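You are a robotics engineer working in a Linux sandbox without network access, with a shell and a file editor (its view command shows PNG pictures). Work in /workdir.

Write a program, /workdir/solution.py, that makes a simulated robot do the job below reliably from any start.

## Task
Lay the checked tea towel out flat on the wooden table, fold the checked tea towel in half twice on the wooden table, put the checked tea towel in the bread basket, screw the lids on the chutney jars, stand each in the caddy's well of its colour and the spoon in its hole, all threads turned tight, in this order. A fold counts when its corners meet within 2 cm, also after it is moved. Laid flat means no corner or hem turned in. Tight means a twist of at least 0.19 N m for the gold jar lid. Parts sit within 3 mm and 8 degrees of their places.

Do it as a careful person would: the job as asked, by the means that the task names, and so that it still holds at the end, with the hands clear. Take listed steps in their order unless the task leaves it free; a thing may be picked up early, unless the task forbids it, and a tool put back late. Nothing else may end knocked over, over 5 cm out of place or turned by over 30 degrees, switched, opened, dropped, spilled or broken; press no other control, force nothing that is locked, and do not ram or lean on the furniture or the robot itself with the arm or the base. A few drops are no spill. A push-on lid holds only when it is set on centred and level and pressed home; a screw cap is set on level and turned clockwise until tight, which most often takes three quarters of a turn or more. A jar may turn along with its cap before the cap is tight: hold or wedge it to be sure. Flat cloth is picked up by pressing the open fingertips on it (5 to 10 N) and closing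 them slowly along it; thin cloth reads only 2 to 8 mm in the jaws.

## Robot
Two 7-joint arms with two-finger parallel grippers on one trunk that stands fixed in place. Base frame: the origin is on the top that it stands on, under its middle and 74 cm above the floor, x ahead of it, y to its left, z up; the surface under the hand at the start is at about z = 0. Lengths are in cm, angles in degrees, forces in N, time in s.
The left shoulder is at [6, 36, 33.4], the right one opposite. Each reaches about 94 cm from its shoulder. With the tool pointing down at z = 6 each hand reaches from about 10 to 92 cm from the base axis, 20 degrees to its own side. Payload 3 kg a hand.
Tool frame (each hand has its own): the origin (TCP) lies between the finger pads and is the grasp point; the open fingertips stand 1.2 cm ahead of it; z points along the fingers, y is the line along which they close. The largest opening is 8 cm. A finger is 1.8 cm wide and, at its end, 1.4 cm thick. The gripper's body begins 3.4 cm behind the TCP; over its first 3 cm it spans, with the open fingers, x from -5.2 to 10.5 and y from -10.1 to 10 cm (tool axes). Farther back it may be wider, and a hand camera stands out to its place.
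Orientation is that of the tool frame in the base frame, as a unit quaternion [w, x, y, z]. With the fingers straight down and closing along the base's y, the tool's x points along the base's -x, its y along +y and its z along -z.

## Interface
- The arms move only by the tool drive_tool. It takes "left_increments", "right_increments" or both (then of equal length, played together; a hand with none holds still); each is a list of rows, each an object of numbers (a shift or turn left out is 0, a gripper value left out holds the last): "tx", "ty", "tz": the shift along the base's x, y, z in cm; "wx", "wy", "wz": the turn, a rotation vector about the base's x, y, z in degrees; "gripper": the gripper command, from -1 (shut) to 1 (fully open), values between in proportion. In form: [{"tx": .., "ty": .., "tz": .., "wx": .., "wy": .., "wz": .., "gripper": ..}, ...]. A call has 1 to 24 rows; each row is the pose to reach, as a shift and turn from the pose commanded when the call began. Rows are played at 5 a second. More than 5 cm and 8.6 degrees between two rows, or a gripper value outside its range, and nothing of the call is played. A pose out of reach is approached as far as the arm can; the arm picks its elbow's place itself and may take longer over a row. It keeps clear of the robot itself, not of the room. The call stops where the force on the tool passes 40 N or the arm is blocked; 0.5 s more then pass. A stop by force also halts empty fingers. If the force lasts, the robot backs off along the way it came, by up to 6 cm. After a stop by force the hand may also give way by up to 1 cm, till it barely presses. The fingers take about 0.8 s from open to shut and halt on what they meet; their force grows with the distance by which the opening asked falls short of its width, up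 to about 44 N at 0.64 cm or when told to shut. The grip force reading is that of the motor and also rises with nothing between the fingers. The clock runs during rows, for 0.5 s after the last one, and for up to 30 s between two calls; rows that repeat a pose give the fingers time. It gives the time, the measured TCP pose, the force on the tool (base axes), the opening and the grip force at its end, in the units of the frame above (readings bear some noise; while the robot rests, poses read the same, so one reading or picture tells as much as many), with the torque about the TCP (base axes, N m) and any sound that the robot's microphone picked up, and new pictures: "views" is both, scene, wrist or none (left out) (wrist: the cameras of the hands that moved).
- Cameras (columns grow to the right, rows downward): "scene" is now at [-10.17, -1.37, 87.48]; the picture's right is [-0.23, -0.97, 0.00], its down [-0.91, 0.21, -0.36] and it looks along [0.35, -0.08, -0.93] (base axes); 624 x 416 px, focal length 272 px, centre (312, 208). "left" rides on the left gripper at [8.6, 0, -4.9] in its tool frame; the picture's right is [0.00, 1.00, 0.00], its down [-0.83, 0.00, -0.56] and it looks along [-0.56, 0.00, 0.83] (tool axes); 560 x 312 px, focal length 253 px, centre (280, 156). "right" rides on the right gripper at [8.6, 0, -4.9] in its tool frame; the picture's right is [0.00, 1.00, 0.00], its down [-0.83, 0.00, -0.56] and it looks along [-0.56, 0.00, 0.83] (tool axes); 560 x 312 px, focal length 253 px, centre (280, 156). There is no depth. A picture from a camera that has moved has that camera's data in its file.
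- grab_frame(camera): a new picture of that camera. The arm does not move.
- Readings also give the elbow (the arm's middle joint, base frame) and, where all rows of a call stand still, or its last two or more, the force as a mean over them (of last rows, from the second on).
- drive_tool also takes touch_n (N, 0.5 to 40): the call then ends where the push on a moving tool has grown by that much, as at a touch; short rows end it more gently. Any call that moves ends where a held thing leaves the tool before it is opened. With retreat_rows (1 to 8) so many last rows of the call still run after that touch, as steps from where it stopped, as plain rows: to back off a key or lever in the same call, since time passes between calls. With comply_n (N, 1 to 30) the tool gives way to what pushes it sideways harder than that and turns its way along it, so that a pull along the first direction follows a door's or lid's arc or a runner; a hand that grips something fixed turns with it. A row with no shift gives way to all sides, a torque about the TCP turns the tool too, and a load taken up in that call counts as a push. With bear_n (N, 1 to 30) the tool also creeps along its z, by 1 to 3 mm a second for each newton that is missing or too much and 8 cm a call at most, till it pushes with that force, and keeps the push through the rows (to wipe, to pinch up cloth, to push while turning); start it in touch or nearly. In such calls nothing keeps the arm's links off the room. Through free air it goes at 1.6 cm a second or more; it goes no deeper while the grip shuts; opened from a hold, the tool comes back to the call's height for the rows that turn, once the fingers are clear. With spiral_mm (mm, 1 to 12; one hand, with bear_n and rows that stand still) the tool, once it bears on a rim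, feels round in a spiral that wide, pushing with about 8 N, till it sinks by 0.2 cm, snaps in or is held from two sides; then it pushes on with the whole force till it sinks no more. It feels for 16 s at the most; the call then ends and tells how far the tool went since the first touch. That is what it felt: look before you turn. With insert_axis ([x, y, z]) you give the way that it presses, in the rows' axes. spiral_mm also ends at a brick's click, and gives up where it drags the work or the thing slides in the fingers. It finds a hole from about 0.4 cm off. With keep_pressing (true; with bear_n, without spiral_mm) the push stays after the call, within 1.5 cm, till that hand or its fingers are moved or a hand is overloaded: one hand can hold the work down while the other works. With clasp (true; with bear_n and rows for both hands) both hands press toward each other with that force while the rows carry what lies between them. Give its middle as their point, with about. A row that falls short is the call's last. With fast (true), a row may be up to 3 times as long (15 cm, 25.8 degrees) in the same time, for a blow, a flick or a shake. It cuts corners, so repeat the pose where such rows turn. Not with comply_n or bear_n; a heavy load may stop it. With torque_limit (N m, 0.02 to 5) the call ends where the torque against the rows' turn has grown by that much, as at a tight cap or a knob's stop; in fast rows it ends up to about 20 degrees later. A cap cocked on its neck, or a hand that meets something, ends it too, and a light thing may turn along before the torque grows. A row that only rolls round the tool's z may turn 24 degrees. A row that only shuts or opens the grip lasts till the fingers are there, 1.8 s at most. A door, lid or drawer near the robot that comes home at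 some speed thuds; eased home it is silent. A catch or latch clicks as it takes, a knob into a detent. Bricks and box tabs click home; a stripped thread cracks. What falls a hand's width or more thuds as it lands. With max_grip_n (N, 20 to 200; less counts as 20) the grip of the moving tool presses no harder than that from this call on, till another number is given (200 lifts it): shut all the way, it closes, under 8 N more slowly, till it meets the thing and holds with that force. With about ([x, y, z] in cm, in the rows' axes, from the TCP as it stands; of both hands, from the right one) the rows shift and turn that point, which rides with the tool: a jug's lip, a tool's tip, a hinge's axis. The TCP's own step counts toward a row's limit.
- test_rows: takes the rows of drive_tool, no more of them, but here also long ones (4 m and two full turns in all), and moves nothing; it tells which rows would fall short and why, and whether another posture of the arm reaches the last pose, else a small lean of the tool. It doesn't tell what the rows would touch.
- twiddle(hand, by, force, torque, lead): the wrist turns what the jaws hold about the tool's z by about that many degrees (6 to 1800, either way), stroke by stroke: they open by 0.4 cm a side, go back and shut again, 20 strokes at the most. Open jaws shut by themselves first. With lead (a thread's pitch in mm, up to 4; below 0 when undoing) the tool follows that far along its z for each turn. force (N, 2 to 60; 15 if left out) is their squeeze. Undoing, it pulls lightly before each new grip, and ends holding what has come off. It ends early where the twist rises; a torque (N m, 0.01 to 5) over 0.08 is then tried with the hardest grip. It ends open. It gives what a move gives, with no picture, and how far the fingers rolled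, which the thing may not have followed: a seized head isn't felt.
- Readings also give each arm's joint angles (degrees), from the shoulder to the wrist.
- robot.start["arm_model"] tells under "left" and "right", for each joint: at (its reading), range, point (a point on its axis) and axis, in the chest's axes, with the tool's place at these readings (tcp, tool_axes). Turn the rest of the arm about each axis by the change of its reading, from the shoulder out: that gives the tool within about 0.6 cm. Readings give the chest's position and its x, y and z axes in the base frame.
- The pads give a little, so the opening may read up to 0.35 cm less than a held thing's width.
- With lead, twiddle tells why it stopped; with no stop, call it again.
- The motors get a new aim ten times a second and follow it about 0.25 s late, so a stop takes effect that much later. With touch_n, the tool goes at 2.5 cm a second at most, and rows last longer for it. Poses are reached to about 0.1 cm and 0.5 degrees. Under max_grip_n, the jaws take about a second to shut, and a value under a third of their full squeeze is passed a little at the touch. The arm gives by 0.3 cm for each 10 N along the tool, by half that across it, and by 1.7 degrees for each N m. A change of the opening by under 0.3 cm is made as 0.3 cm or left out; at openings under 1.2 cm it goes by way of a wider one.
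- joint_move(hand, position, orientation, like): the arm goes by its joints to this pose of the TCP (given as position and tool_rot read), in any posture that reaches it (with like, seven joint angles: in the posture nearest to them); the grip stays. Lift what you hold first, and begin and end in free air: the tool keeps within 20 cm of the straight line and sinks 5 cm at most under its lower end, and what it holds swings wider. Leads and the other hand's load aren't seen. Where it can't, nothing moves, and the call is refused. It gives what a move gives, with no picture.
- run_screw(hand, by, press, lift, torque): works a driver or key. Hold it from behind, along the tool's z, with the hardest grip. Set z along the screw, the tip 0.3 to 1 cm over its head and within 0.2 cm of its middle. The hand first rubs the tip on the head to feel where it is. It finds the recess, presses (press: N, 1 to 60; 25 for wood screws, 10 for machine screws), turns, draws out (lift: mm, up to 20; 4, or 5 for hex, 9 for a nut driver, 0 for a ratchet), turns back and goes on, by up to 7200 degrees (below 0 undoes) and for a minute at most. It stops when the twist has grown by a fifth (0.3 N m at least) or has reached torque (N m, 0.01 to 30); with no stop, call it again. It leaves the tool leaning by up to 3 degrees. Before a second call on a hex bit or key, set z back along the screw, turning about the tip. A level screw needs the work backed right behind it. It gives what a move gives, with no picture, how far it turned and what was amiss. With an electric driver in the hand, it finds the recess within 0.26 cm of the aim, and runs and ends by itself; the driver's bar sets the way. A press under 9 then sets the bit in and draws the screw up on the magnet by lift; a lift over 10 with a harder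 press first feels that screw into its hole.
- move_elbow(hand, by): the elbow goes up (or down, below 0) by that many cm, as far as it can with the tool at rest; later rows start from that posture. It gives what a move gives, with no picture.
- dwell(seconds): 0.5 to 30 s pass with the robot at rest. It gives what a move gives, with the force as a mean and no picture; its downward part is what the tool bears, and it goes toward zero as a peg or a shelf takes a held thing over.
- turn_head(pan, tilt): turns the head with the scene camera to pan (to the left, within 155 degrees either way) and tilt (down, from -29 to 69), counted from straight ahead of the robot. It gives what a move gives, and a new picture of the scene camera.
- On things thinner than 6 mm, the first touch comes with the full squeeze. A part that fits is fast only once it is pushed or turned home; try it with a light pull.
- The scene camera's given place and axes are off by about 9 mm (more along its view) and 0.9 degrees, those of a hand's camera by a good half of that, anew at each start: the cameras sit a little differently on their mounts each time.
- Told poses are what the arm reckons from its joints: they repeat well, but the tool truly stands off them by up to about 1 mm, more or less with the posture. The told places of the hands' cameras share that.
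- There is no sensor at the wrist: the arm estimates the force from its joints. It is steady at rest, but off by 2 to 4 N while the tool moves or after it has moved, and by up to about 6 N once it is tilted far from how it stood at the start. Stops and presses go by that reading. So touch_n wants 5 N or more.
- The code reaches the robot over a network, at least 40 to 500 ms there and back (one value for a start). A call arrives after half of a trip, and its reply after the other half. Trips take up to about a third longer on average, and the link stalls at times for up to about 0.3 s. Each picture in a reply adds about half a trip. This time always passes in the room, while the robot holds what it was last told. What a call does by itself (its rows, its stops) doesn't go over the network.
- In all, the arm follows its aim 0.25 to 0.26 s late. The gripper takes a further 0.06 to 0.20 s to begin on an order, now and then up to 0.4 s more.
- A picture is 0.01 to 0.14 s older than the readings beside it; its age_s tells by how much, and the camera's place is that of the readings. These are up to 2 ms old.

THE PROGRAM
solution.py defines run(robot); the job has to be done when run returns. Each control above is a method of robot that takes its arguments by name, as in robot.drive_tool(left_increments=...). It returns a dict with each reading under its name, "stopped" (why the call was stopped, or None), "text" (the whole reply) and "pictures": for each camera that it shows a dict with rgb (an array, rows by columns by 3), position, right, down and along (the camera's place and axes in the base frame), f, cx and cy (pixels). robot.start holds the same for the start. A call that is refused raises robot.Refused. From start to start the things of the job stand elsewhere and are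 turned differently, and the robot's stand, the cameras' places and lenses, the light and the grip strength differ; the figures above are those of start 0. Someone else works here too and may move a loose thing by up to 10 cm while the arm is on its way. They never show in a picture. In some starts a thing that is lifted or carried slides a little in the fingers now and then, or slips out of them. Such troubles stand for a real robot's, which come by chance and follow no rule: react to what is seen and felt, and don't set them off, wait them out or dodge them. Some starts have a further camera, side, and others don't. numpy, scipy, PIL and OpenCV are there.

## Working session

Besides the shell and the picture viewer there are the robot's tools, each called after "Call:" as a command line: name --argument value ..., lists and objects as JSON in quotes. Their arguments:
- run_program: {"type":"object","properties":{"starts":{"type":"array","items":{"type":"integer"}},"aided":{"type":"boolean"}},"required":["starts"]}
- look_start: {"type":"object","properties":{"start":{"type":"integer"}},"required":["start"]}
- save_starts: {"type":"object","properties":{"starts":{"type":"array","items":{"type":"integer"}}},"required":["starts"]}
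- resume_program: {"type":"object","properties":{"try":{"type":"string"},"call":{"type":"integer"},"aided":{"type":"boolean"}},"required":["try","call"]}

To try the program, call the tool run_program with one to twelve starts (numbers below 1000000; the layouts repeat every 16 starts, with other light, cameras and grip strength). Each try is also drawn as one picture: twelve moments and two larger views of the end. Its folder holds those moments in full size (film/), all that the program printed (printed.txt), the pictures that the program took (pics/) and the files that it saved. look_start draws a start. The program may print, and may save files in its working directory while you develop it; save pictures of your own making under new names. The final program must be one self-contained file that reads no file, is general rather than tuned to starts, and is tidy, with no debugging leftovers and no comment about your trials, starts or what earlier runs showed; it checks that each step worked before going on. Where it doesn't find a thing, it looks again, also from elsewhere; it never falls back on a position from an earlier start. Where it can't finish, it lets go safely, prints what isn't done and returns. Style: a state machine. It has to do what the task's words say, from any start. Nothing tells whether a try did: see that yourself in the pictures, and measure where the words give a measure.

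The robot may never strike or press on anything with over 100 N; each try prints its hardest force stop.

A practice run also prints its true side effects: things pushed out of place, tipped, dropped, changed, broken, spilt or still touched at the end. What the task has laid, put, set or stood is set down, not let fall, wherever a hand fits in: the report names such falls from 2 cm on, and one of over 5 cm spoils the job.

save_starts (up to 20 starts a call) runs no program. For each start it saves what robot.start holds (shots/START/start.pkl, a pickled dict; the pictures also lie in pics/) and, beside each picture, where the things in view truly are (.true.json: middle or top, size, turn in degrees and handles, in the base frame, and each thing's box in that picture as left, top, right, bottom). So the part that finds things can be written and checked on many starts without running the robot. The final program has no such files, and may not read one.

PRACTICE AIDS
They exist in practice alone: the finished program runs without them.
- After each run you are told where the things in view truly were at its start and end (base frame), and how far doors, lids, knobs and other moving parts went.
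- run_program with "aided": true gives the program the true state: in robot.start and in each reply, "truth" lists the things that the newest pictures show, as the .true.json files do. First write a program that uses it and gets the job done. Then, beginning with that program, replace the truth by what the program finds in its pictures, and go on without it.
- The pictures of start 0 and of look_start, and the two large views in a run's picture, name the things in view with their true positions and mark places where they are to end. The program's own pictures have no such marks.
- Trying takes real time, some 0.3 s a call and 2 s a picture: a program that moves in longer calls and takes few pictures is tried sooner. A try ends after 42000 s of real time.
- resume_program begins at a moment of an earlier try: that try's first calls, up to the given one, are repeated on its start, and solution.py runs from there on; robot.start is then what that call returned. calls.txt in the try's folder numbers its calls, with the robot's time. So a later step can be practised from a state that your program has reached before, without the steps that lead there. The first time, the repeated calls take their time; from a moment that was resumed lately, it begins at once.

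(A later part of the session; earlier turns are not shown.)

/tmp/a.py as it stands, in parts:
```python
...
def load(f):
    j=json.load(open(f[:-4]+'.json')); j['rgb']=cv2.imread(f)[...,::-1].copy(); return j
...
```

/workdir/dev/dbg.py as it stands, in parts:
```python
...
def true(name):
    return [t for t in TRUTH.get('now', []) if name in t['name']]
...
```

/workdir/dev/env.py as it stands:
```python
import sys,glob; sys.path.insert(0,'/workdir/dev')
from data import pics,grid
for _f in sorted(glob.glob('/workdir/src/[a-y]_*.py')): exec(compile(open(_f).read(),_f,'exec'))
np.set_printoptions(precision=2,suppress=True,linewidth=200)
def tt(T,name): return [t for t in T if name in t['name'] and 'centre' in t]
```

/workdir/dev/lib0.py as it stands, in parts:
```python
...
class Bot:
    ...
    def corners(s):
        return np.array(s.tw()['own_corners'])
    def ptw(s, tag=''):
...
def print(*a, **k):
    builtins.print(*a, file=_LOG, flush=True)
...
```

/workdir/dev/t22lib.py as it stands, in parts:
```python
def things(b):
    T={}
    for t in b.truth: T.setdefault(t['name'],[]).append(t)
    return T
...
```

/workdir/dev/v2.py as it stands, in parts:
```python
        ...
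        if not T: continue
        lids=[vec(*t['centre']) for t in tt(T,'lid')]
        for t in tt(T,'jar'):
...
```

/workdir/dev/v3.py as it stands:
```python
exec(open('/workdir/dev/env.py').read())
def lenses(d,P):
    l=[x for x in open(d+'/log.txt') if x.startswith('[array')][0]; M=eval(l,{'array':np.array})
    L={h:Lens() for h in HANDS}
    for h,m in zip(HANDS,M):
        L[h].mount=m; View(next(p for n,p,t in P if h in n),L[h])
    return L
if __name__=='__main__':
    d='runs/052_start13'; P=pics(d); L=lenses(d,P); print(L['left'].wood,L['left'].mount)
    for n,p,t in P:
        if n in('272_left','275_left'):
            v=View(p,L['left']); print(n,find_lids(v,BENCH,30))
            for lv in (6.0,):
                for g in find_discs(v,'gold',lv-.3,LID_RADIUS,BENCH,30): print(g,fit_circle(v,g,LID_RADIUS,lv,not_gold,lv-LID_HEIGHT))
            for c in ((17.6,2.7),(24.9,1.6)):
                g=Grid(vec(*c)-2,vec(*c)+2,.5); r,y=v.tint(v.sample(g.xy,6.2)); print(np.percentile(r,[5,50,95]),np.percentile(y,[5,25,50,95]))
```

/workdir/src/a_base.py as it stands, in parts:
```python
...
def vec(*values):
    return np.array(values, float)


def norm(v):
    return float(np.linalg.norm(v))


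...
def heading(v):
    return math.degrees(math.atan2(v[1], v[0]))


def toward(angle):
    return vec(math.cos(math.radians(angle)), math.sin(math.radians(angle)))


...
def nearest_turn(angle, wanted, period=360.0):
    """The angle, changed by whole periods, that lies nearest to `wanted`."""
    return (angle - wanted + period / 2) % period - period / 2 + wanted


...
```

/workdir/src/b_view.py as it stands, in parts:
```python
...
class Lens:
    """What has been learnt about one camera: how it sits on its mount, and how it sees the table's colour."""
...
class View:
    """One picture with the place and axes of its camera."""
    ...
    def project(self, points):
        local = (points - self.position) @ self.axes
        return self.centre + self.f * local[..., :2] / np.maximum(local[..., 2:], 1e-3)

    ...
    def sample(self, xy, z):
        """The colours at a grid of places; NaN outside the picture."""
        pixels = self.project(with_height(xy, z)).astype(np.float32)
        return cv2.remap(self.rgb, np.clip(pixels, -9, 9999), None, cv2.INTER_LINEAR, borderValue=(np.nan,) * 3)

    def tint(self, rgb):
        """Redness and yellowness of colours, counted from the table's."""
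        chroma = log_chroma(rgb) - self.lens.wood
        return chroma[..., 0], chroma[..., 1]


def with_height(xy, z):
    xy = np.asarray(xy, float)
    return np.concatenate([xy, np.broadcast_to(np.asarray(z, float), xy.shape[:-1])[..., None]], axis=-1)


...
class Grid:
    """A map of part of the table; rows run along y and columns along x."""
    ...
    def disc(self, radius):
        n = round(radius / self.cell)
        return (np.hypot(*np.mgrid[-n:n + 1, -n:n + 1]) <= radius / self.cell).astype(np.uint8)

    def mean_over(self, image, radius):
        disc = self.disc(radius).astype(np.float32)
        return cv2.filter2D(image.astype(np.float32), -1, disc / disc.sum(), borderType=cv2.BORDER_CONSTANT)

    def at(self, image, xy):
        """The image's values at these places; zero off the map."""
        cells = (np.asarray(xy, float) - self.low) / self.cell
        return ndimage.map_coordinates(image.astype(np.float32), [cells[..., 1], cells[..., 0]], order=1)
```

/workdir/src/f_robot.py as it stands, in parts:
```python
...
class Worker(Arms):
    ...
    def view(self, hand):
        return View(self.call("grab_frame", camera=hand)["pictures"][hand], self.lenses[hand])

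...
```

View /tmp/m.png

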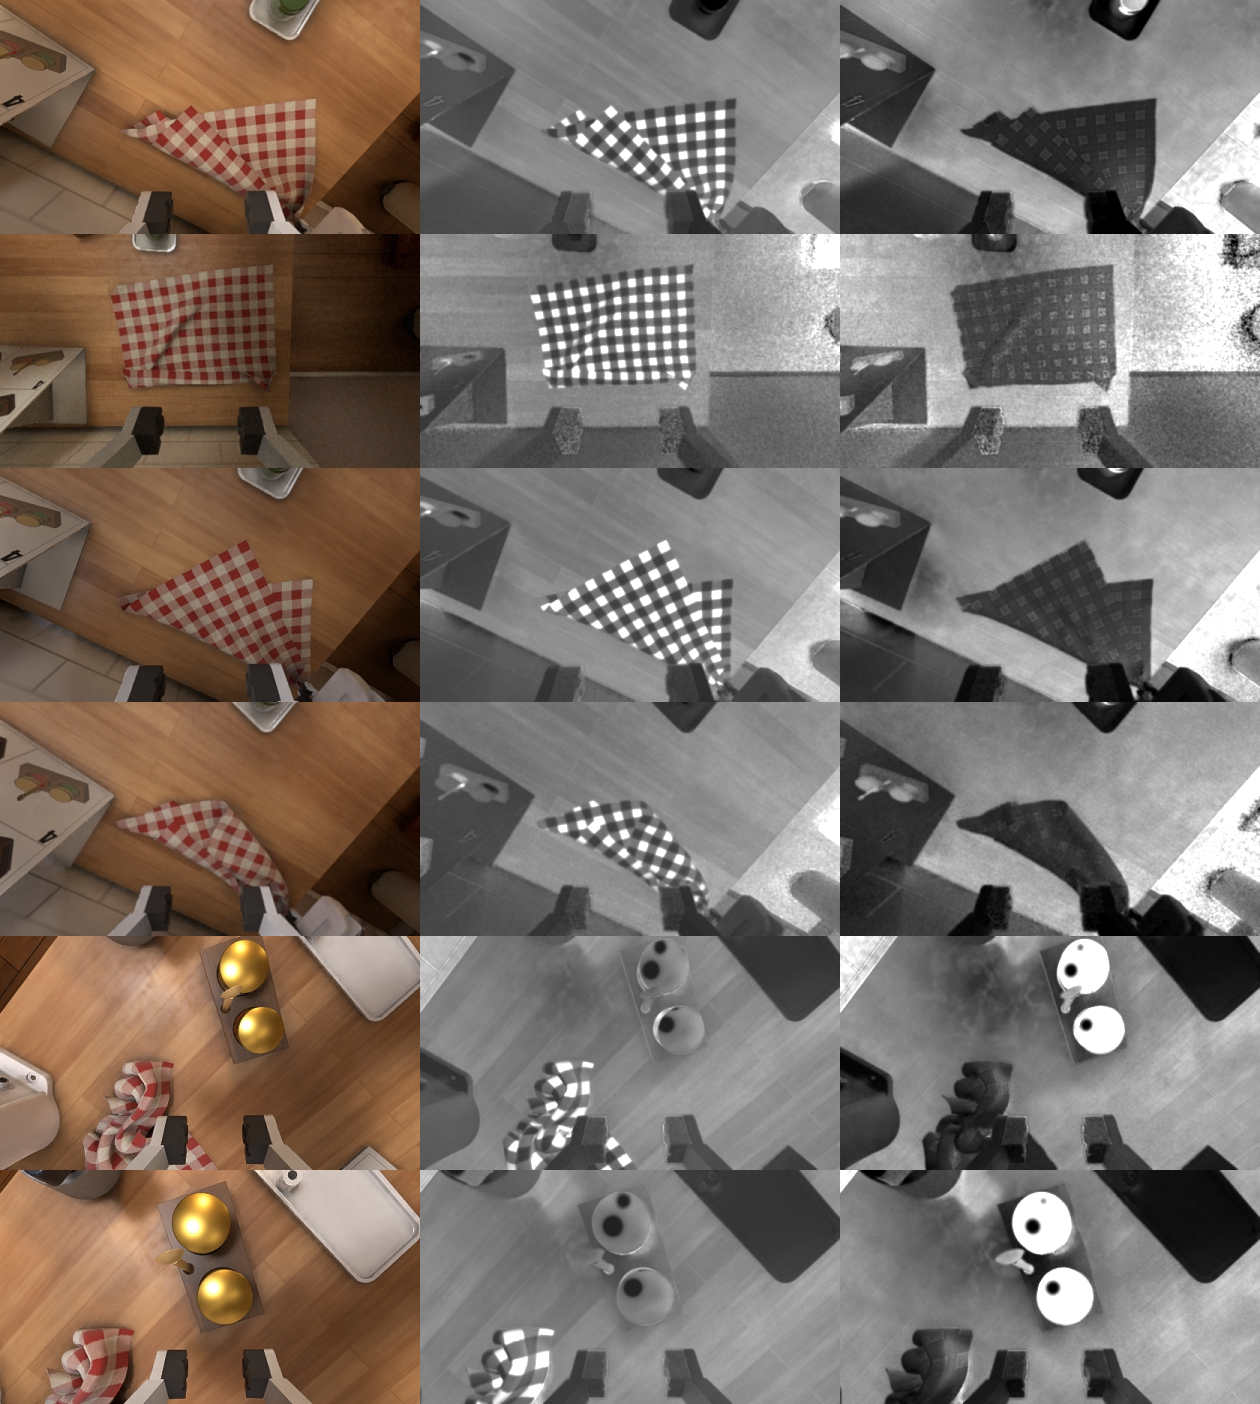

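```bash
cd /workdir
for r in 033_start9 021_start9 029_start9; do echo $r; grep -h "towel" runs/$r/log.txt | sed "s/'top_z/top/; s/'centre'//; s/'own_corners'//" | cut -c1-210; done; python3 - <<'E'
import json,glob,numpy as np
for s in range(16):
    T=json.load(open(glob.glob(f'/workdir/shots/{s}/pics/*scene.true.json')[0]))
    if isinstance(T,dict): T=T['things']
    l=[t for t in T if t['name']=='leaflet'][0]; c=np.array(l['centre'][:2]); a=np.radians(l['yaw']); u=np.array([np.cos(a),np.sin(a)]); v=np.array([-u[1],u[0]])
    print(s,[np.round(c-21*u+k*9.65*v,1).tolist() for k in(-1,1)],end='; ')
E
```

```text
033_start9
 towel {: [56.1, 26.6, 0.1], top': 1.6, : [[71.1, 6.4, 0.7], [42.5, 7.7, 0.1], [40.7, 46.5, 0.1], [72.2, 46.0, 0.6]], 'lies_open': 0.99}
 towel {: [57.8, 26.4, 0.1], top': 1.2, : [[73.1, 6.4, 0.7], [42.4, 7.2, 0.1], [42.2, 46.1, 0.2], [73.6, 46.0, 0.6]], 'lies_open': 1.0}
 towel {: [59.9, 26.4, 0.1], top': 0.9, : [[75.1, 6.4, 0.7], [44.1, 7.2, 0.1], [44.3, 46.1, 0.2], [75.7, 46.0, 0.5]], 'lies_open': 1.0}
after towel {: [59.8, 26.4, 0.1], top': 0.9, : [[75.1, 6.4, 0.7], [44.1, 7.2, 0.1], [44.3, 46.1, 0.2], [75.7, 46.0, 0.6]], 'lies_open': 1.0}
021_start9
 towel {: [56.1, 26.6, 0.1], top': 1.6, : [[71.1, 6.4, 0.7], [42.5, 7.7, 0.1], [40.7, 46.5, 0.1], [72.2, 46.0, 0.6]], 'lies_open': 0.99}
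hang towel {: [60.2, 26.4, 12.7], top': 21.2, : [[62.5, 7.0, 5.8], [61.1, 7.0, 6.0], [57.8, 44.8, 5.2], [61.4, 44.3, 5.0]], 'lies_open': 0.1}
down towel {: [48.9, 26.6, 0.5], top': 3.3, : [[56.0, 6.8, 1.4], [55.8, 7.0, 0.8], [55.9, 46.5, 0.3], [56.4, 45.9, 1.1]], 'lies_open': 0.48}
fold1 towel {: [48.9, 26.6, 0.3], top': 1.4, : [[56.1, 6.8, 1.4], [55.9, 7.0, 0.7], [55.9, 46.5, 0.3], [56.4, 45.9, 1.2]], 'lies_open': 0.51}
hang2 towel {: [48.6, 30.5, 10.9], top': 24.7, : [[56.2, 30.3, 4.8], [49.0, 24.4, 0.9], [49.6, 37.7, 0.6], [53.3, 33.9, 4.9]], 'lies_open': 0.13}
down2 towel {: [48.3, 24.1, 1.5], top': 5.1, : [[56.4, 29.5, 0.1], [48.5, 23.1, 0.1], [47.9, 37.9, 0.3], [55.3, 31.3, 1.8]], 'lies_open': 0.25}
fold2 towel {: [48.2, 24.1, 1.5], top': 5.2, : [[56.4, 29.5, 0.1], [48.5, 23.1, 0.1], [47.9, 37.9, 0.3], [55.2, 31.3, 1.7]], 'lies_open': 0.25}
029_start9
 towel {: [48.9, 26.6, 0.3], top': 1.4, : [[56.1, 6.8, 1.4], [55.9, 7.0, 0.7], [55.9, 46.5, 0.3], [56.4, 45.9, 1.2]], 'lies_open': 0.51}
tent towel {: [47.3, 26.5, 2.1], top': 9.3, : [[53.4, 10.4, 1.4], [53.3, 10.5, 0.8], [53.7, 43.1, 0.4], [54.1, 42.4, 1.1]], 'lies_open': 0.4}
held towel {: [47.3, 26.5, 2.0], top': 9.3, : [[53.6, 11.0, 1.4], [53.5, 11.1, 0.8], [54.0, 42.2, 0.4], [54.4, 41.6, 1.1]], 'lies_open': 0.39}
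hang towel {: [52.6, 39.8, 14.4], top': 25.1, : [[59.8, 38.2, 5.6], [59.3, 39.6, 4.9], [59.9, 42.0, 5.0], [60.5, 43.4, 6.3]], 'lies_open': 0.06}
down towel {: [52.4, 41.5, 12.3], top': 22.8, : [[59.1, 40.7, 3.0], [58.5, 42.4, 2.4], [59.0, 44.7, 2.6], [59.8, 46.0, 4.1]], 'lies_open': 0.06}
drag towel {: [53.2, 20.6, 0.8], top': 5.0, : [[60.9, 28.5, 0.1], [60.2, 29.8, 0.1], [61.4, 30.0, 0.7], [61.9, 29.1, 1.5]], 'lies_open': 0.24}
fold2 towel {: [53.2, 20.4, 0.4], top': 1.9, : [[60.9, 28.5, 0.1], [60.2, 29.8, 0.1], [61.3, 30.0, 0.7], [61.9, 29.2, 1.5]], 'lies_open': 0.27}
0 [[55.0, -3.0], [74.2, -3.0]]; 1 [[51.7, 0.5], [70.9, 2.5]]; 2 [[53.1, -0.3], [72.4, -0.7]]; 3 [[55.2, -4.6], [74.5, -4.0]]; 4 [[55.0, 2.5], [74.4, 2.5]]; 5 [[51.6, 0.6], [70.8, 2.3]]; 6 [[52.3, -1.3], [71.5, -0.3]]; 7 [[56.0, 2.2], [75.3, 0.9]]; 8 [[57.4, -1.8], [76.7, -3.1]]; 9 [[50.3, -6.5], [69.3, -3.4]]; 10 [[55.8, -2.0], [75.1, -1.4]]; 11 [[56.5, -2.3], [75.8, -2.7]]; 12 [[56.9, 0.1], [76.2, -0.5]]; 13 [[55.0, -2.9], [74.2, -4.9]]; 14 [[54.3, -1.1], [73.5, -0.1]]; 15 [[52.7, 0.3], [72.0, 0.9]]; 
```

```bash
cd /workdir; cat > src/d_towel.py <<'E'


# ---------------------------------------------------------------- finding the towel

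LENGTH, WIDTH, CHECK = 39.6, 31.5, 1.98
FINGER_ROW = 228  # a hand camera sees its own fingers below this row


class Corner:
    """A point of the towel's outline, the heading from it into the cloth, and how like a true corner it looks."""

    def __init__(self, xy, inward, likeness):
        self.xy, self.inward, self.likeness = xy, inward, likeness


class Rectangle:
    """A rectangle on the table; `ahead` is the direction of its sides that lies nearest to x."""

    def __init__(self, centre, yaw, depth, breadth):
        self.centre, self.yaw, self.depth, self.breadth = centre, yaw, depth, breadth
        self.ahead, self.left = toward(yaw), toward(yaw + 90)

    def point(self, ahead, left):
        return self.centre + np.multiply.outer(ahead, self.ahead) + np.multiply.outer(left, self.left)

    def corners(self):
        return self.point(self.depth / 2 * vec(-1, -1, 1, 1), self.breadth / 2 * vec(-1, 1, 1, -1))


def checks(along, across):
    """The redness of the weave at these distances from the outer edges of a red check."""
    first, second = (np.clip(0.5 + 1.5 * np.sin(np.pi * d / CHECK), 0, 1) for d in (along, across))
    return 0.25 * (first + second) + 0.5 * first * second


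def correlation(a, b):
    a, b = (x - x.mean(axis=-1, keepdims=True) for x in (a, b))
    return (a * b).sum(axis=-1) / np.sqrt((a * a).sum(axis=-1) * (b * b).sum(axis=-1) + 1e-9)


class Towel:
    """The towel as one picture shows it, mapped onto the level z. Its red checks tell it from other things."""

    def __init__(self, view, near, reach=32.0, z=0.15, last_row=FINGER_ROW):
        grid = self.grid = Grid(near - reach, near + reach, 0.14)
        colours = view.sample(grid.xy, z)
        seen = np.isfinite(colours[..., 0]) & (view.project(with_height(grid.xy, z))[..., 1] < last_row)
        red, yellow = (np.where(seen, tint, 0).astype(np.float32)
                       for tint in view.tint(cv2.GaussianBlur(np.nan_to_num(colours), (0, 0), 1.0)))
        self.redness = red
        spots = cv2.morphologyEx(((red > 0.15) & (yellow < -0.03)).astype(np.uint8), cv2.MORPH_OPEN, grid.disc(0.3))
        labels, count = ndimage.label(cv2.dilate(spots, grid.disc(2.2)))
        numbers = [ndimage.label(spots * (labels == label))[1] for label in range(1, count + 1)]
        self.found = max(numbers, default=0) >= 6
        if not self.found:
            return
        spots *= labels == 1 + np.argmax(numbers)
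        core = cv2.morphologyEx(spots, cv2.MORPH_CLOSE, grid.disc(2.4)) > 0
        wood = grid.mean_over(cv2.dilate(np.minimum(grid.mean_over(yellow, 0.4), 0), grid.disc(2.0)), 1.0)
        pale = yellow < (np.minimum(wood, 0) + np.median(yellow[core])) / 2
        mask = (pale & (ndimage.distance_transform_edt(spots == 0) * grid.cell < 3.4)) | (core & (yellow < -0.05))
        mask = cv2.morphologyEx(mask.astype(np.uint8), cv2.MORPH_OPEN, grid.disc(0.15))
        contour = max(cv2.findContours(mask, cv2.RETR_EXTERNAL, cv2.CHAIN_APPROX_NONE)[0], key=cv2.contourArea)
        self.mask = cv2.drawContours(np.zeros_like(mask), [contour], 0, 1, cv2.FILLED)
        self.soft_mask = cv2.GaussianBlur(self.mask.astype(np.float32), (0, 0), 1.0)
        self.outline = grid.low + grid.cell * contour[:, 0]
        self.centre = grid.xy[self.mask > 0].mean(axis=0)
        self.area = self.mask.sum() * grid.cell ** 2
        self.in_sight = cv2.erode(seen.astype(np.uint8), grid.disc(0.7), borderValue=0)
        self.whole = bool(self.in_sight[contour[:, 0, 1], contour[:, 0, 0]].all())

    def corners(self, least=0.72):
        """The true corners that lie flat and free, the clearest first."""
        cover = self.grid.at(self.grid.mean_over(self.mask, 2.0), self.outline)
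        peaks = (cover == ndimage.minimum_filter1d(cover, 31, mode="wrap")) & (cover > 0.15) & (cover < 0.4)
        peaks &= self.grid.at(self.in_sight, self.outline) > 0.9
        fitted = sorted((self.fit_corner(xy) for xy in self.outline[peaks]), key=lambda corner: -corner.likeness)
        return [corner for i, corner in enumerate(fitted)
                if corner.likeness > least and all(norm(corner.xy - other.xy) > 2 for other in fitted[:i])]

    def inward_at(self, xy, radius):
        close = (self.mask > 0) & (np.linalg.norm(self.grid.xy - xy, axis=2) < radius)
        return heading(self.grid.xy[close].mean(axis=0) - xy)

    def fit_corner(self, guess):
        """Fits two square edges to the outline here and compares the cloth between them with the weave."""
        steps = np.arange(0.3, 4.6, 0.3)
        rim = np.concatenate([np.c_[steps, 0 * steps + gap] for gap in (0.2, 0.45, -0.2, -0.45)])
        rim, side = np.r_[rim, rim[:, ::-1]], np.tile(np.sign(rim[:, 1]), 2)
        shifts, inward = np.arange(-0.75, 0.76, 0.15), self.inward_at(guess, 3.5)
        places = guess + np.array(list(itertools.product(shifts, shifts)))
        best = (-1.0,)
        for angle in inward + np.arange(-12, 12.1, 2):
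            edges = np.array([toward(angle - 45), toward(angle + 45)])
            fits = (2 * self.grid.at(self.soft_mask, places[:, None] + rim @ edges) - 1) @ side / len(side)
            best = max(best, (fits.max(), angle, places[fits.argmax()], edges), key=lambda trial: trial[0])
        fit, angle, xy, edges = best
        patch = np.array(list(itertools.product(steps, steps)))
        weaves = np.array([checks(*(patch + CHECK * vec(*phase)).T) for phase in itertools.product((0, 1), (0, 1))])
        return Corner(xy, angle, min(fit, correlation(weaves, self.grid.at(self.redness, xy + patch @ edges)).max()))

    def tip(self, direction):
        """The end of the towel in this direction: a true corner if one lies there, else its farthest point."""
        reach = self.outline @ direction
        corners = [corner for corner in self.corners(0.6) if corner.xy @ direction > reach.max() - 2.5]
        xy = self.outline[reach.argmax()]
        return corners[0] if corners else Corner(xy, self.inward_at(xy, 7.0), 0.0)

    def rectangle(self):
        """The rectangle along the outline's four sides, and how far the outline strays from it."""
        centre, _, angle = cv2.minAreaRect(self.outline.astype(np.float32))
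        centre, yaw = np.array(centre), nearest_turn(angle, 0.0, 90.0)
        for _ in range(3):
            local = (self.outline - centre) @ np.array([toward(yaw), toward(yaw + 90)]).T
            sides = np.c_[local, -local]
            nearest = (sides - sides.max(axis=0)).argmax(axis=1)
            offsets = np.array([np.median(sides[nearest == i, i]) for i in range(4)])
            across, gaps = (sides[np.arange(len(sides)), (nearest + k) % 4] for k in (1, 0))
            gaps = gaps - offsets[nearest]
            centre = centre + (offsets[:2] - offsets[2:]) / 2 @ np.array([toward(yaw), toward(yaw + 90)])
            yaw -= math.degrees(np.clip(gaps, -0.5, 0.5) @ across / (across @ across))
        box = Rectangle(centre, yaw, *(offsets[:2] + offsets[2:] + self.grid.cell))
        missing = max(np.linalg.norm(self.outline - corner, axis=1).min() for corner in box.corners())
        return box, max(np.abs(gaps).max(), missing - 0.3)

    def evenness(self, box):
        """How well the worst patch of the rectangle shows one regular weave that runs along its sides."""
        steps = np.arange(-2.8, 2.9, 0.4)
        patch = np.array(list(itertools.product(steps, steps)))
        phases = np.arange(0, 2 * CHECK, CHECK / 6)
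        weaves = np.array([checks(*(patch + phase).T) for phase in itertools.product(phases, phases)])
        spans = [np.linspace(3.4 - size / 2, size / 2 - 3.4, round(size / 3.5)) for size in (box.depth, box.breadth)]
        return min(correlation(weaves, self.grid.at(self.redness, box.point(*(patch + middle).T))).max()
                   for middle in itertools.product(*spans))
E
cat > dev/v4.py <<'E'
exec(open('/workdir/dev/v3.py').read().split("if __name__")[0])
import json,time
def load(f):
    j=json.load(open(f[:-4]+'.json')); j['rgb']=cv2.imread(f)[...,::-1].copy(); return j
def draw(v,T,lo=(34,-2),hi=(80,52),cell=.15,truth=None,least=0):
    g=Grid(lo,hi,cell); im=np.nan_to_num(v.sample(g.xy,.15)); im=np.ascontiguousarray(np.clip(im*150/np.percentile(im,90),0,255).astype(np.uint8))
    px=lambda p:tuple(np.rint((np.array(p[:2])-g.low)/cell).astype(int).tolist())
    if T.found:
        for p in T.outline: cv2.circle(im,px(p),0,(0,255,255))
        for c in T.corners(least):
            cv2.line(im,px(c.xy),px(c.xy+3*toward(c.inward)),(0,255,0),1); cv2.putText(im,'%.2f'%c.likeness,px(c.xy+vec(-2,-.5)),0,.38,(255,255,255))
    for k,c in enumerate(truth if truth is not None else []):
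        cv2.circle(im,px(c),2,(0,0,255),-1); cv2.putText(im,str(k),px(np.array(c[:2])+vec(.5,2)),0,.38,(80,80,255))
    return im
if __name__=='__main__':
    F=sorted(glob.glob('runs/014_start*/pics/0[2-9]*right.png'))[:7]+['runs/014_start1/pics/052_left.png','runs/014_start9/pics/037_left.png','runs/033_start9/pics/072_left.png','runs/021_start9/pics/075_left.png',sorted(glob.glob('runs/029_start9/pics/*left.png'))[-1]]
    ims=[];lab=[]
    for f in F:
        v=View(load(f),Lens()); t=time.time(); T=Towel(v,vec(57,26),last_row=250); s=''
        if T.found:
            b,st=T.rectangle(); s='%.1fx%.1f y%.1f s%.2f e%.2f'%(b.depth,b.breadth,b.yaw,st,T.evenness(b)); T.corners()
        print(f,s,round(time.time()-t,2)); ims.append(draw(v,T)); lab.append(s)
    grid(ims,4,'/tmp/m.png',lab)
E
python3 dev/v4.py
```

```text
runs/014_start0/pics/025_right.png 18.0x34.6 y37.4 s9.59 e0.16 0.11
runs/014_start0/pics/038_right.png 14.8x29.4 y31.6 s3.56 e0.22 0.08
runs/014_start1/pics/040_right.png 29.9x22.4 y-44.7 s9.70 e0.18 0.09
runs/014_start1/pics/052_right.png 25.6x36.4 y7.0 s5.83 e0.32 0.1
runs/014_start3/pics/032_right.png 18.9x35.2 y7.6 s8.04 e0.12 0.1
runs/014_start4/pics/026_right.png 11.6x33.4 y-1.3 s4.08 e0.17 0.08
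runs/014_start7/pics/021_right.png 13.5x31.5 y-7.6 s7.76 e0.18 0.09
runs/014_start1/pics/052_left.png 26.6x30.5 y5.3 s5.09 e0.52 0.18
runs/014_start9/pics/037_left.png 27.6x35.7 y8.9 s5.30 e0.41 0.18
runs/033_start9/pics/072_left.png 30.2x38.5 y-1.2 s7.53 e0.94 0.18
runs/021_start9/pics/075_left.png 16.3x40.0 y-0.8 s1.15 e0.94 0.14
runs/029_start9/pics/100_left.png 16.0x21.2 y-2.6 s0.97 e0.91 0.08
```

View /tmp/m.png

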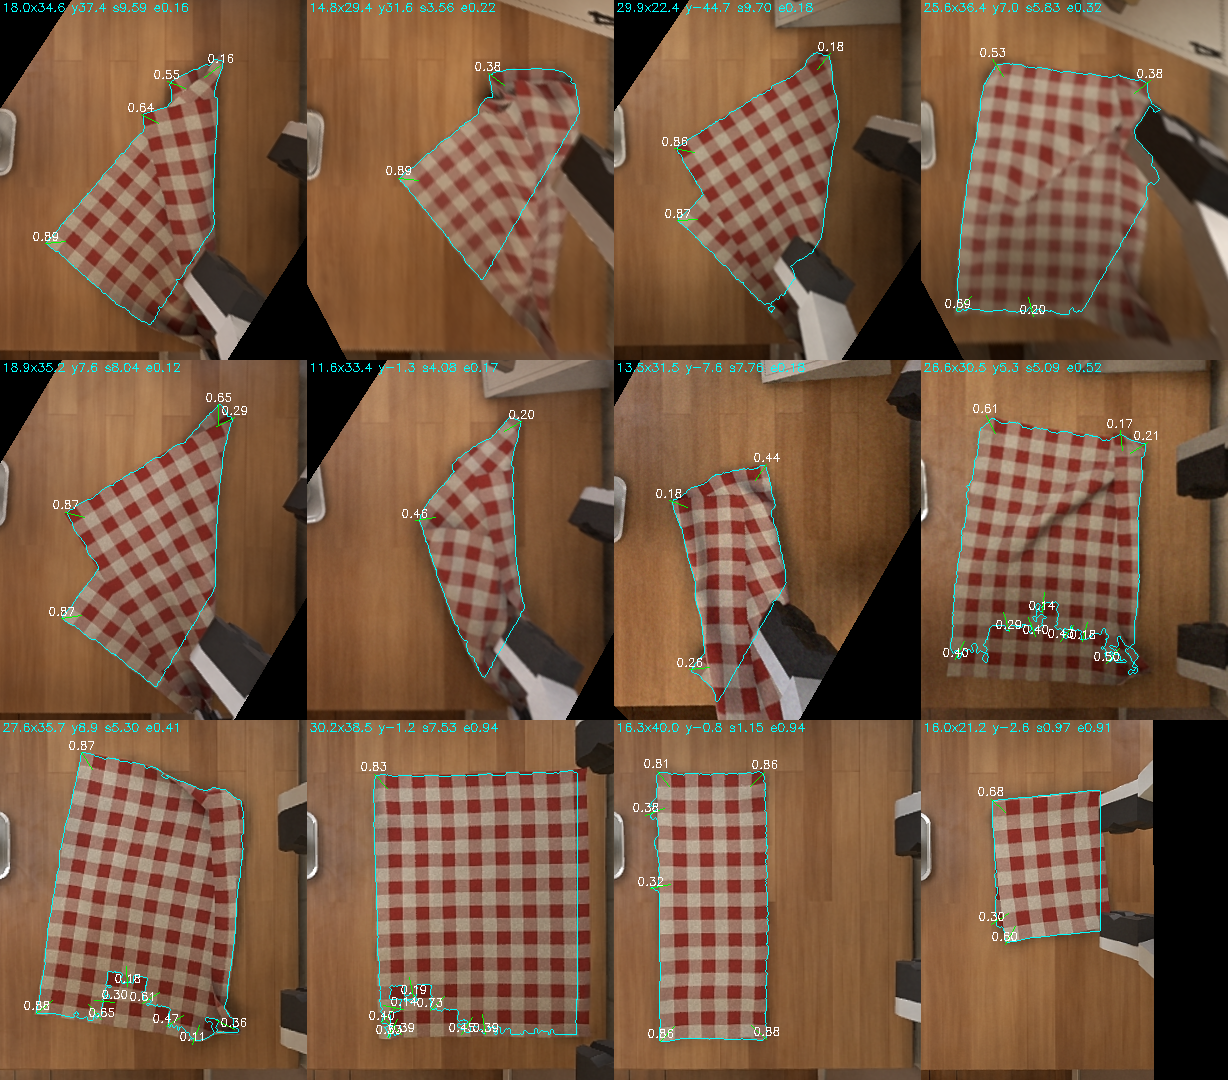

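```bash
cd /workdir; python3 - <<'E'
p='src/d_towel.py'; s=open(p).read()
a=s.index("        self.redness = red\n"); b=s.index("        contour = max(")
s=s[:a]+'''        self.redness = red
        spots = cv2.morphologyEx(((red > 0.12) & (red - yellow > 0.3)).astype(np.uint8), cv2.MORPH_OPEN, grid.disc(0.3))
        labels, count = ndimage.label(cv2.dilate(spots, grid.disc(2.2)))
        numbers = [ndimage.label(spots * (labels == label))[1] for label in range(1, count + 1)]
        self.found = max(numbers, default=0) >= 6
        if not self.found:
            return
        mask = self.cloth_around(spots * (labels == 1 + np.argmax(numbers)), red, yellow, seen)
'''+s[b:]
s=s.replace('''    def corners(self, least=0.72):''','''    def cloth_around(self, spots, red, yellow, seen):
        """Cloth is less yellow than the wood next to it, even where that shines."""
        grid = self.grid
        distance = ndimage.distance_transform_edt(spots == 0) * grid.cell
        core = cv2.morphologyEx(spots, cv2.MORPH_CLOSE, grid.disc(2.4)) > 0
        plain = np.median(yellow[seen & (distance > 2.5) & (distance < 6)])
        shade = np.minimum(yellow - plain - 0.6 * np.maximum(red - yellow - 0.15, 0), 0.03)
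        cloth = np.median(shade[core & (spots == 0)])
        wood = grid.mean_over(cv2.dilate(grid.mean_over(shade, 0.4), grid.disc(1.5)), 0.8)
        for _ in range(3):
            mask = seen & (((shade < (wood + cloth) / 2) & (distance < 3.4)) | (core & (shade < 0.4 * cloth)))
            mask = cv2.morphologyEx(mask.astype(np.uint8), cv2.MORPH_OPEN, grid.disc(0.15))
            bare = seen & (cv2.dilate(mask, grid.disc(0.3)) == 0) & (shade > 0.85 * cloth)
            wood = grid.mean_over(shade * bare, 1.5) / (grid.mean_over(bare, 1.5) + 0.02)
        return mask

    def corners(self, least=0.72):''')
open(p,'w').write(s)
E
python3 dev/v4.py
```

```text
runs/014_start0/pics/025_right.png 18.0x34.7 y37.4 s9.51 e0.15 0.13
runs/014_start0/pics/038_right.png 14.9x29.6 y31.6 s3.58 e0.21 0.1
runs/014_start1/pics/040_right.png 22.6x30.1 y45.7 s9.82 e0.15 0.12
runs/014_start1/pics/052_right.png 25.2x37.2 y7.5 s5.51 e0.38 0.13
runs/014_start3/pics/032_right.png 19.1x35.2 y7.5 s7.97 e0.14 0.11
runs/014_start4/pics/026_right.png 11.8x33.6 y-1.5 s4.20 e0.16 0.1
runs/014_start7/pics/021_right.png 13.6x31.8 y-7.4 s7.87 e0.15 0.11
runs/014_start1/pics/052_left.png 27.1x37.6 y4.3 s2.65 e0.50 0.14
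runs/014_start9/pics/037_left.png 27.8x38.7 y9.0 s3.37 e0.38 0.12
runs/033_start9/pics/072_left.png 30.4x39.4 y-0.4 s2.36 e0.92 0.17
runs/021_start9/pics/075_left.png 16.3x40.0 y-0.6 s0.36 e0.93 0.14
runs/029_start9/pics/100_left.png 16.0x21.2 y-2.5 s0.97 e0.91 0.11
```

View /tmp/m.png

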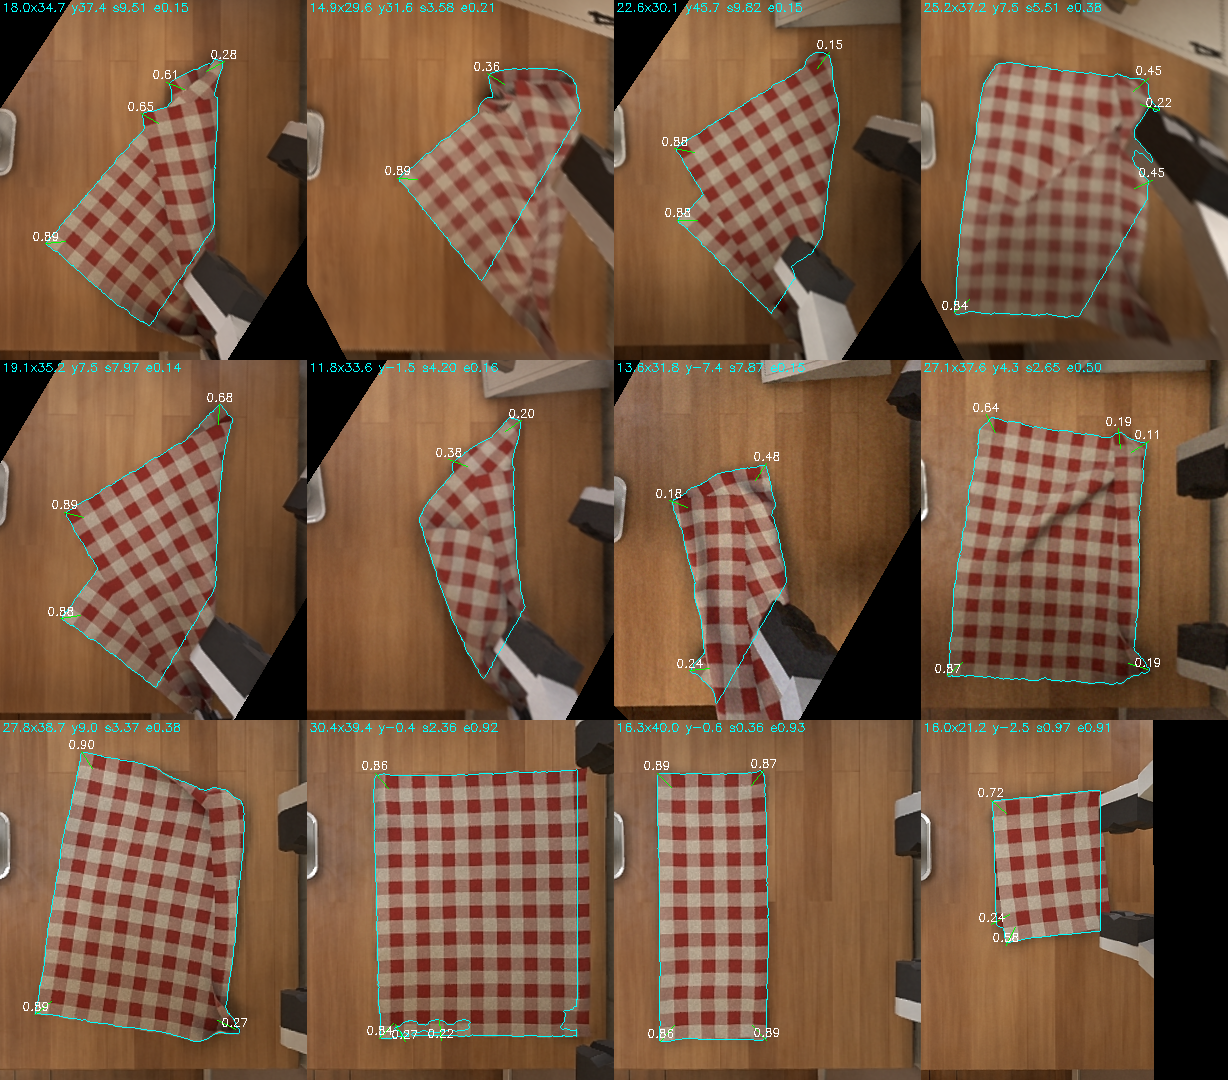

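```bash
cd /workdir; python3 - <<'E'
p='src/d_towel.py'; s=open(p).read()
a=s.index("        plain = np.median(yellow[seen"); b=s.index("    def corners(")
s=s[:a]+'''        shade = yellow - 0.6 * np.maximum(red - yellow - 0.15, 0)
        cloth = grid.mean_where(shade, core & (cv2.dilate(spots, grid.disc(0.3)) == 0), 2.0)
        shade = np.minimum(shade - cloth, 0.3)
        wood = grid.mean_over(cv2.dilate(grid.mean_over(shade * seen, 0.4), grid.disc(1.5)), 0.8)
        for _ in range(3):
            mask = seen & (((shade < wood / 2) & (distance < 3.4)) | (core & (shade < 0.09)))
            mask = cv2.morphologyEx(mask.astype(np.uint8), cv2.MORPH_OPEN, grid.disc(0.15))
            bare = seen & (ndimage.binary_fill_holes(cv2.dilate(mask, grid.disc(0.3))) == 0) & (shade > 0.02)
            wood = grid.mean_where(shade, bare, 0.6)
        return mask

'''+s[b:]
open(p,'w').write(s)
p='src/b_view.py'; s=open(p).read()
s=s.replace('''    def at(self''','''    def mean_where(self, image, valid, spread):
        """The mean of the valid cells round each cell; far from them, the mean of them all."""
        total, weight = (cv2.GaussianBlur(np.float32(part), (0, 0), spread / self.cell) for part in (image * valid, valid))
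        return (total + 1e-3 * total.sum() / max(weight.sum(), 1e-6)) / (weight + 1e-3)

    def at(self''')
open(p,'w').write(s)
E
python3 dev/v4.py | tail -5
```

```text
runs/014_start1/pics/052_left.png 27.1x37.6 y4.3 s2.65 e0.50 0.15
runs/014_start9/pics/037_left.png 27.8x38.7 y9.0 s3.37 e0.38 0.13
runs/033_start9/pics/072_left.png 30.4x39.4 y-0.4 s2.36 e0.92 0.19
runs/021_start9/pics/075_left.png 16.3x40.0 y-0.6 s0.36 e0.93 0.14
runs/029_start9/pics/100_left.png 16.0x21.2 y-2.5 s0.97 e0.91 0.12
```

View /tmp/m.png

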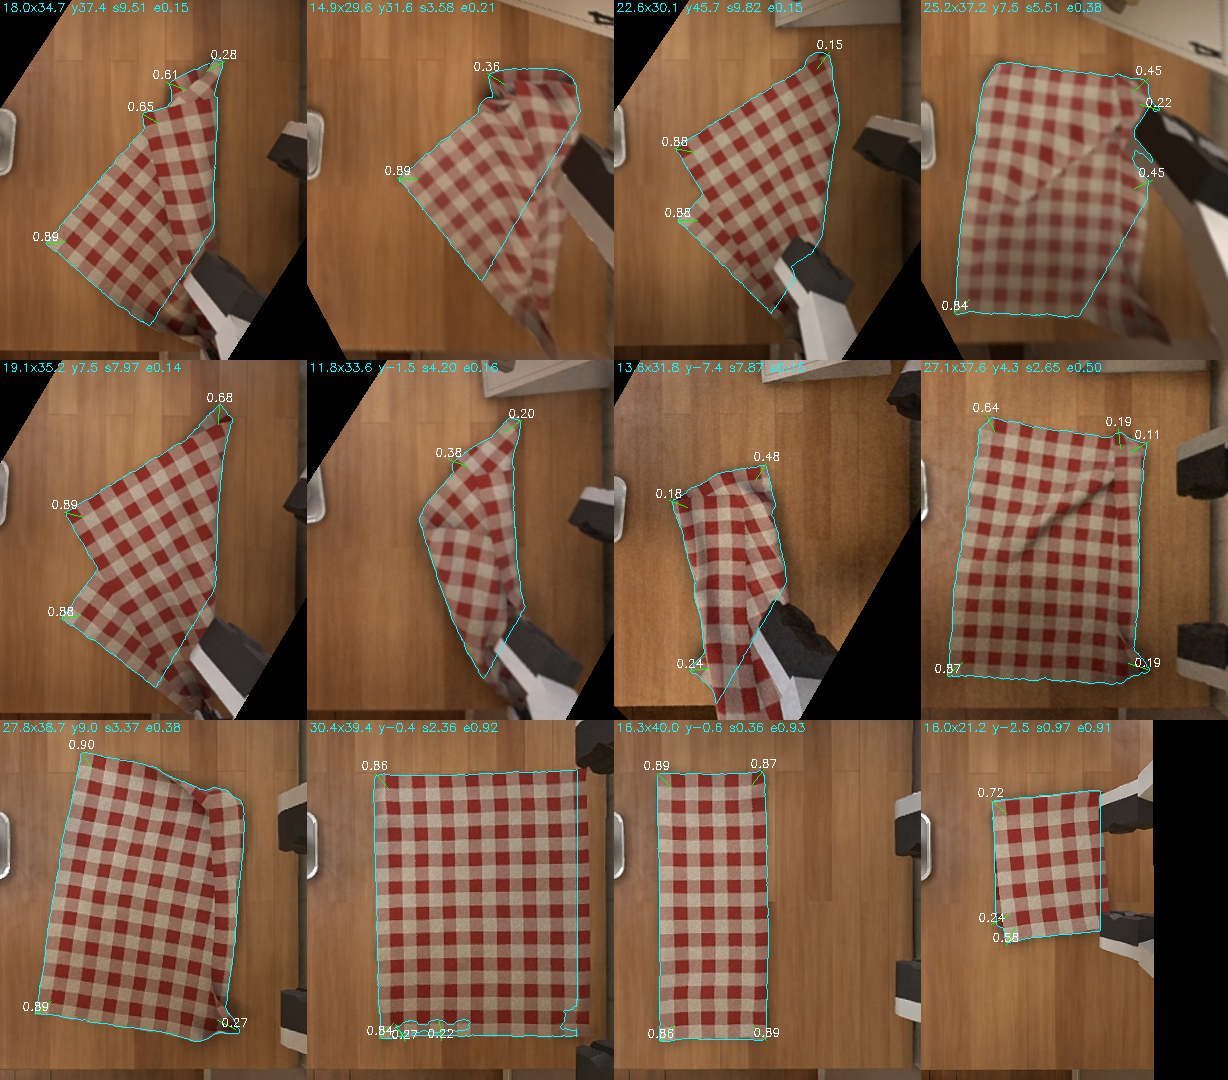

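```bash
cd /workdir; sed -n 62,82p src/d_towel.py; grep -n "mean_where" src/*.py; ls -l --time-style=full-iso /tmp/m.png src/d_towel.py; python3 dev/v4.py | tail -5; ls -l --time-style=full-iso /tmp/m.png
```

```text
        self.centre = grid.xy[self.mask > 0].mean(axis=0)
        self.area = self.mask.sum() * grid.cell ** 2
        self.in_sight = cv2.erode(seen.astype(np.uint8), grid.disc(0.7), borderValue=0)
        self.whole = bool(self.in_sight[contour[:, 0, 1], contour[:, 0, 0]].all())

    def cloth_around(self, spots, red, yellow, seen):
        """Cloth is less yellow than the wood next to it, even where that shines."""
        grid = self.grid
        distance = ndimage.distance_transform_edt(spots == 0) * grid.cell
        core = cv2.morphologyEx(spots, cv2.MORPH_CLOSE, grid.disc(2.4)) > 0
        shade = yellow - 0.6 * np.maximum(red - yellow - 0.15, 0)
        cloth = grid.mean_where(shade, core & (cv2.dilate(spots, grid.disc(0.3)) == 0), 2.0)
        shade = np.minimum(shade - cloth, 0.3)
        wood = grid.mean_over(cv2.dilate(grid.mean_over(shade * seen, 0.4), grid.disc(1.5)), 0.8)
        for _ in range(3):
            mask = seen & (((shade < wood / 2) & (distance < 3.4)) | (core & (shade < 0.09)))
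            mask = cv2.morphologyEx(mask.astype(np.uint8), cv2.MORPH_OPEN, grid.disc(0.15))
            bare = seen & (ndimage.binary_fill_holes(cv2.dilate(mask, grid.disc(0.3))) == 0) & (shade > 0.02)
            wood = grid.mean_where(shade, bare, 0.6)
        return mask

src/b_view.py:89:    def mean_where(self, image, valid, spread):
src/d_towel.py:73:        cloth = grid.mean_where(shade, core & (cv2.dilate(spots, grid.disc(0.3)) == 0), 2.0)
src/d_towel.py:80:            wood = grid.mean_where(shade, bare, 0.6)
-rw-r--r-- 1 agent agent 1929495 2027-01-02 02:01:53.439629266 +0000 /tmp/m.png
-rw-r--r-- 1 agent agent   11885 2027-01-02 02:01:50.720264758 +0000 src/d_towel.py
runs/014_start1/pics/052_left.png 27.1x37.6 y4.3 s2.65 e0.50 0.17
runs/014_start9/pics/037_left.png 27.8x38.7 y9.0 s3.37 e0.38 0.14
runs/033_start9/pics/072_left.png 30.4x39.4 y-0.4 s2.36 e0.92 0.2
runs/021_start9/pics/075_left.png 16.3x40.0 y-0.6 s0.36 e0.93 0.15
runs/029_start9/pics/100_left.png 16.0x21.2 y-2.5 s0.97 e0.91 0.13
-rw-r--r-- 1 agent agent 1929495 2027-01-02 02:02:07.027628686 +0000 /tmp/m.png
```

```bash
cd /workdir; python3 - <<'E'
p='src/d_towel.py'; s=open(p).read()
a=s.index("        return mask\n\n")+len("        return mask\n\n"); b=s.rindex("    def corners(self, least")
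open(p,'w').write(s[:a]+s[b:])
E
grep -n "^class\|  def " src/d_towel.py | tr '\n' ' '; python3 dev/v4.py | tail -5; python3 -c "
import cv2; m=cv2.imread('/tmp/m.png'); cv2.imwrite('/tmp/m.png',m[720:])"
```

```text
9:class Corner: 12:    def __init__(self, xy, inward, likeness): 16:class Rectangle: 19:    def __init__(self, centre, yaw, depth, breadth): 23:    def point(self, ahead, left): 26:    def corners(self): 41:class Towel: 44:    def __init__(self, view, near, reach=32.0, z=0.15, last_row=FINGER_ROW): 67:    def cloth_around(self, spots, red, yellow, seen): 83:    def corners(self, least=0.72): 92:    def inward_at(self, xy, radius): 96:    def fit_corner(self, guess): 113:    def tip(self, direction): 120:    def rectangle(self): 137:    def evenness(self, box): runs/014_start1/pics/052_left.png 27.1x37.7 y4.3 s2.77 e0.49 0.14
runs/014_start9/pics/037_left.png 27.8x38.7 y9.2 s3.68 e0.41 0.12
runs/033_start9/pics/072_left.png 30.4x39.6 y-0.5 s2.03 e0.92 0.13
runs/021_start9/pics/075_left.png 16.3x40.0 y-0.6 s0.32 e0.92 0.14
runs/029_start9/pics/100_left.png 16.0x21.2 y-2.6 s0.95 e0.91 0.12
```

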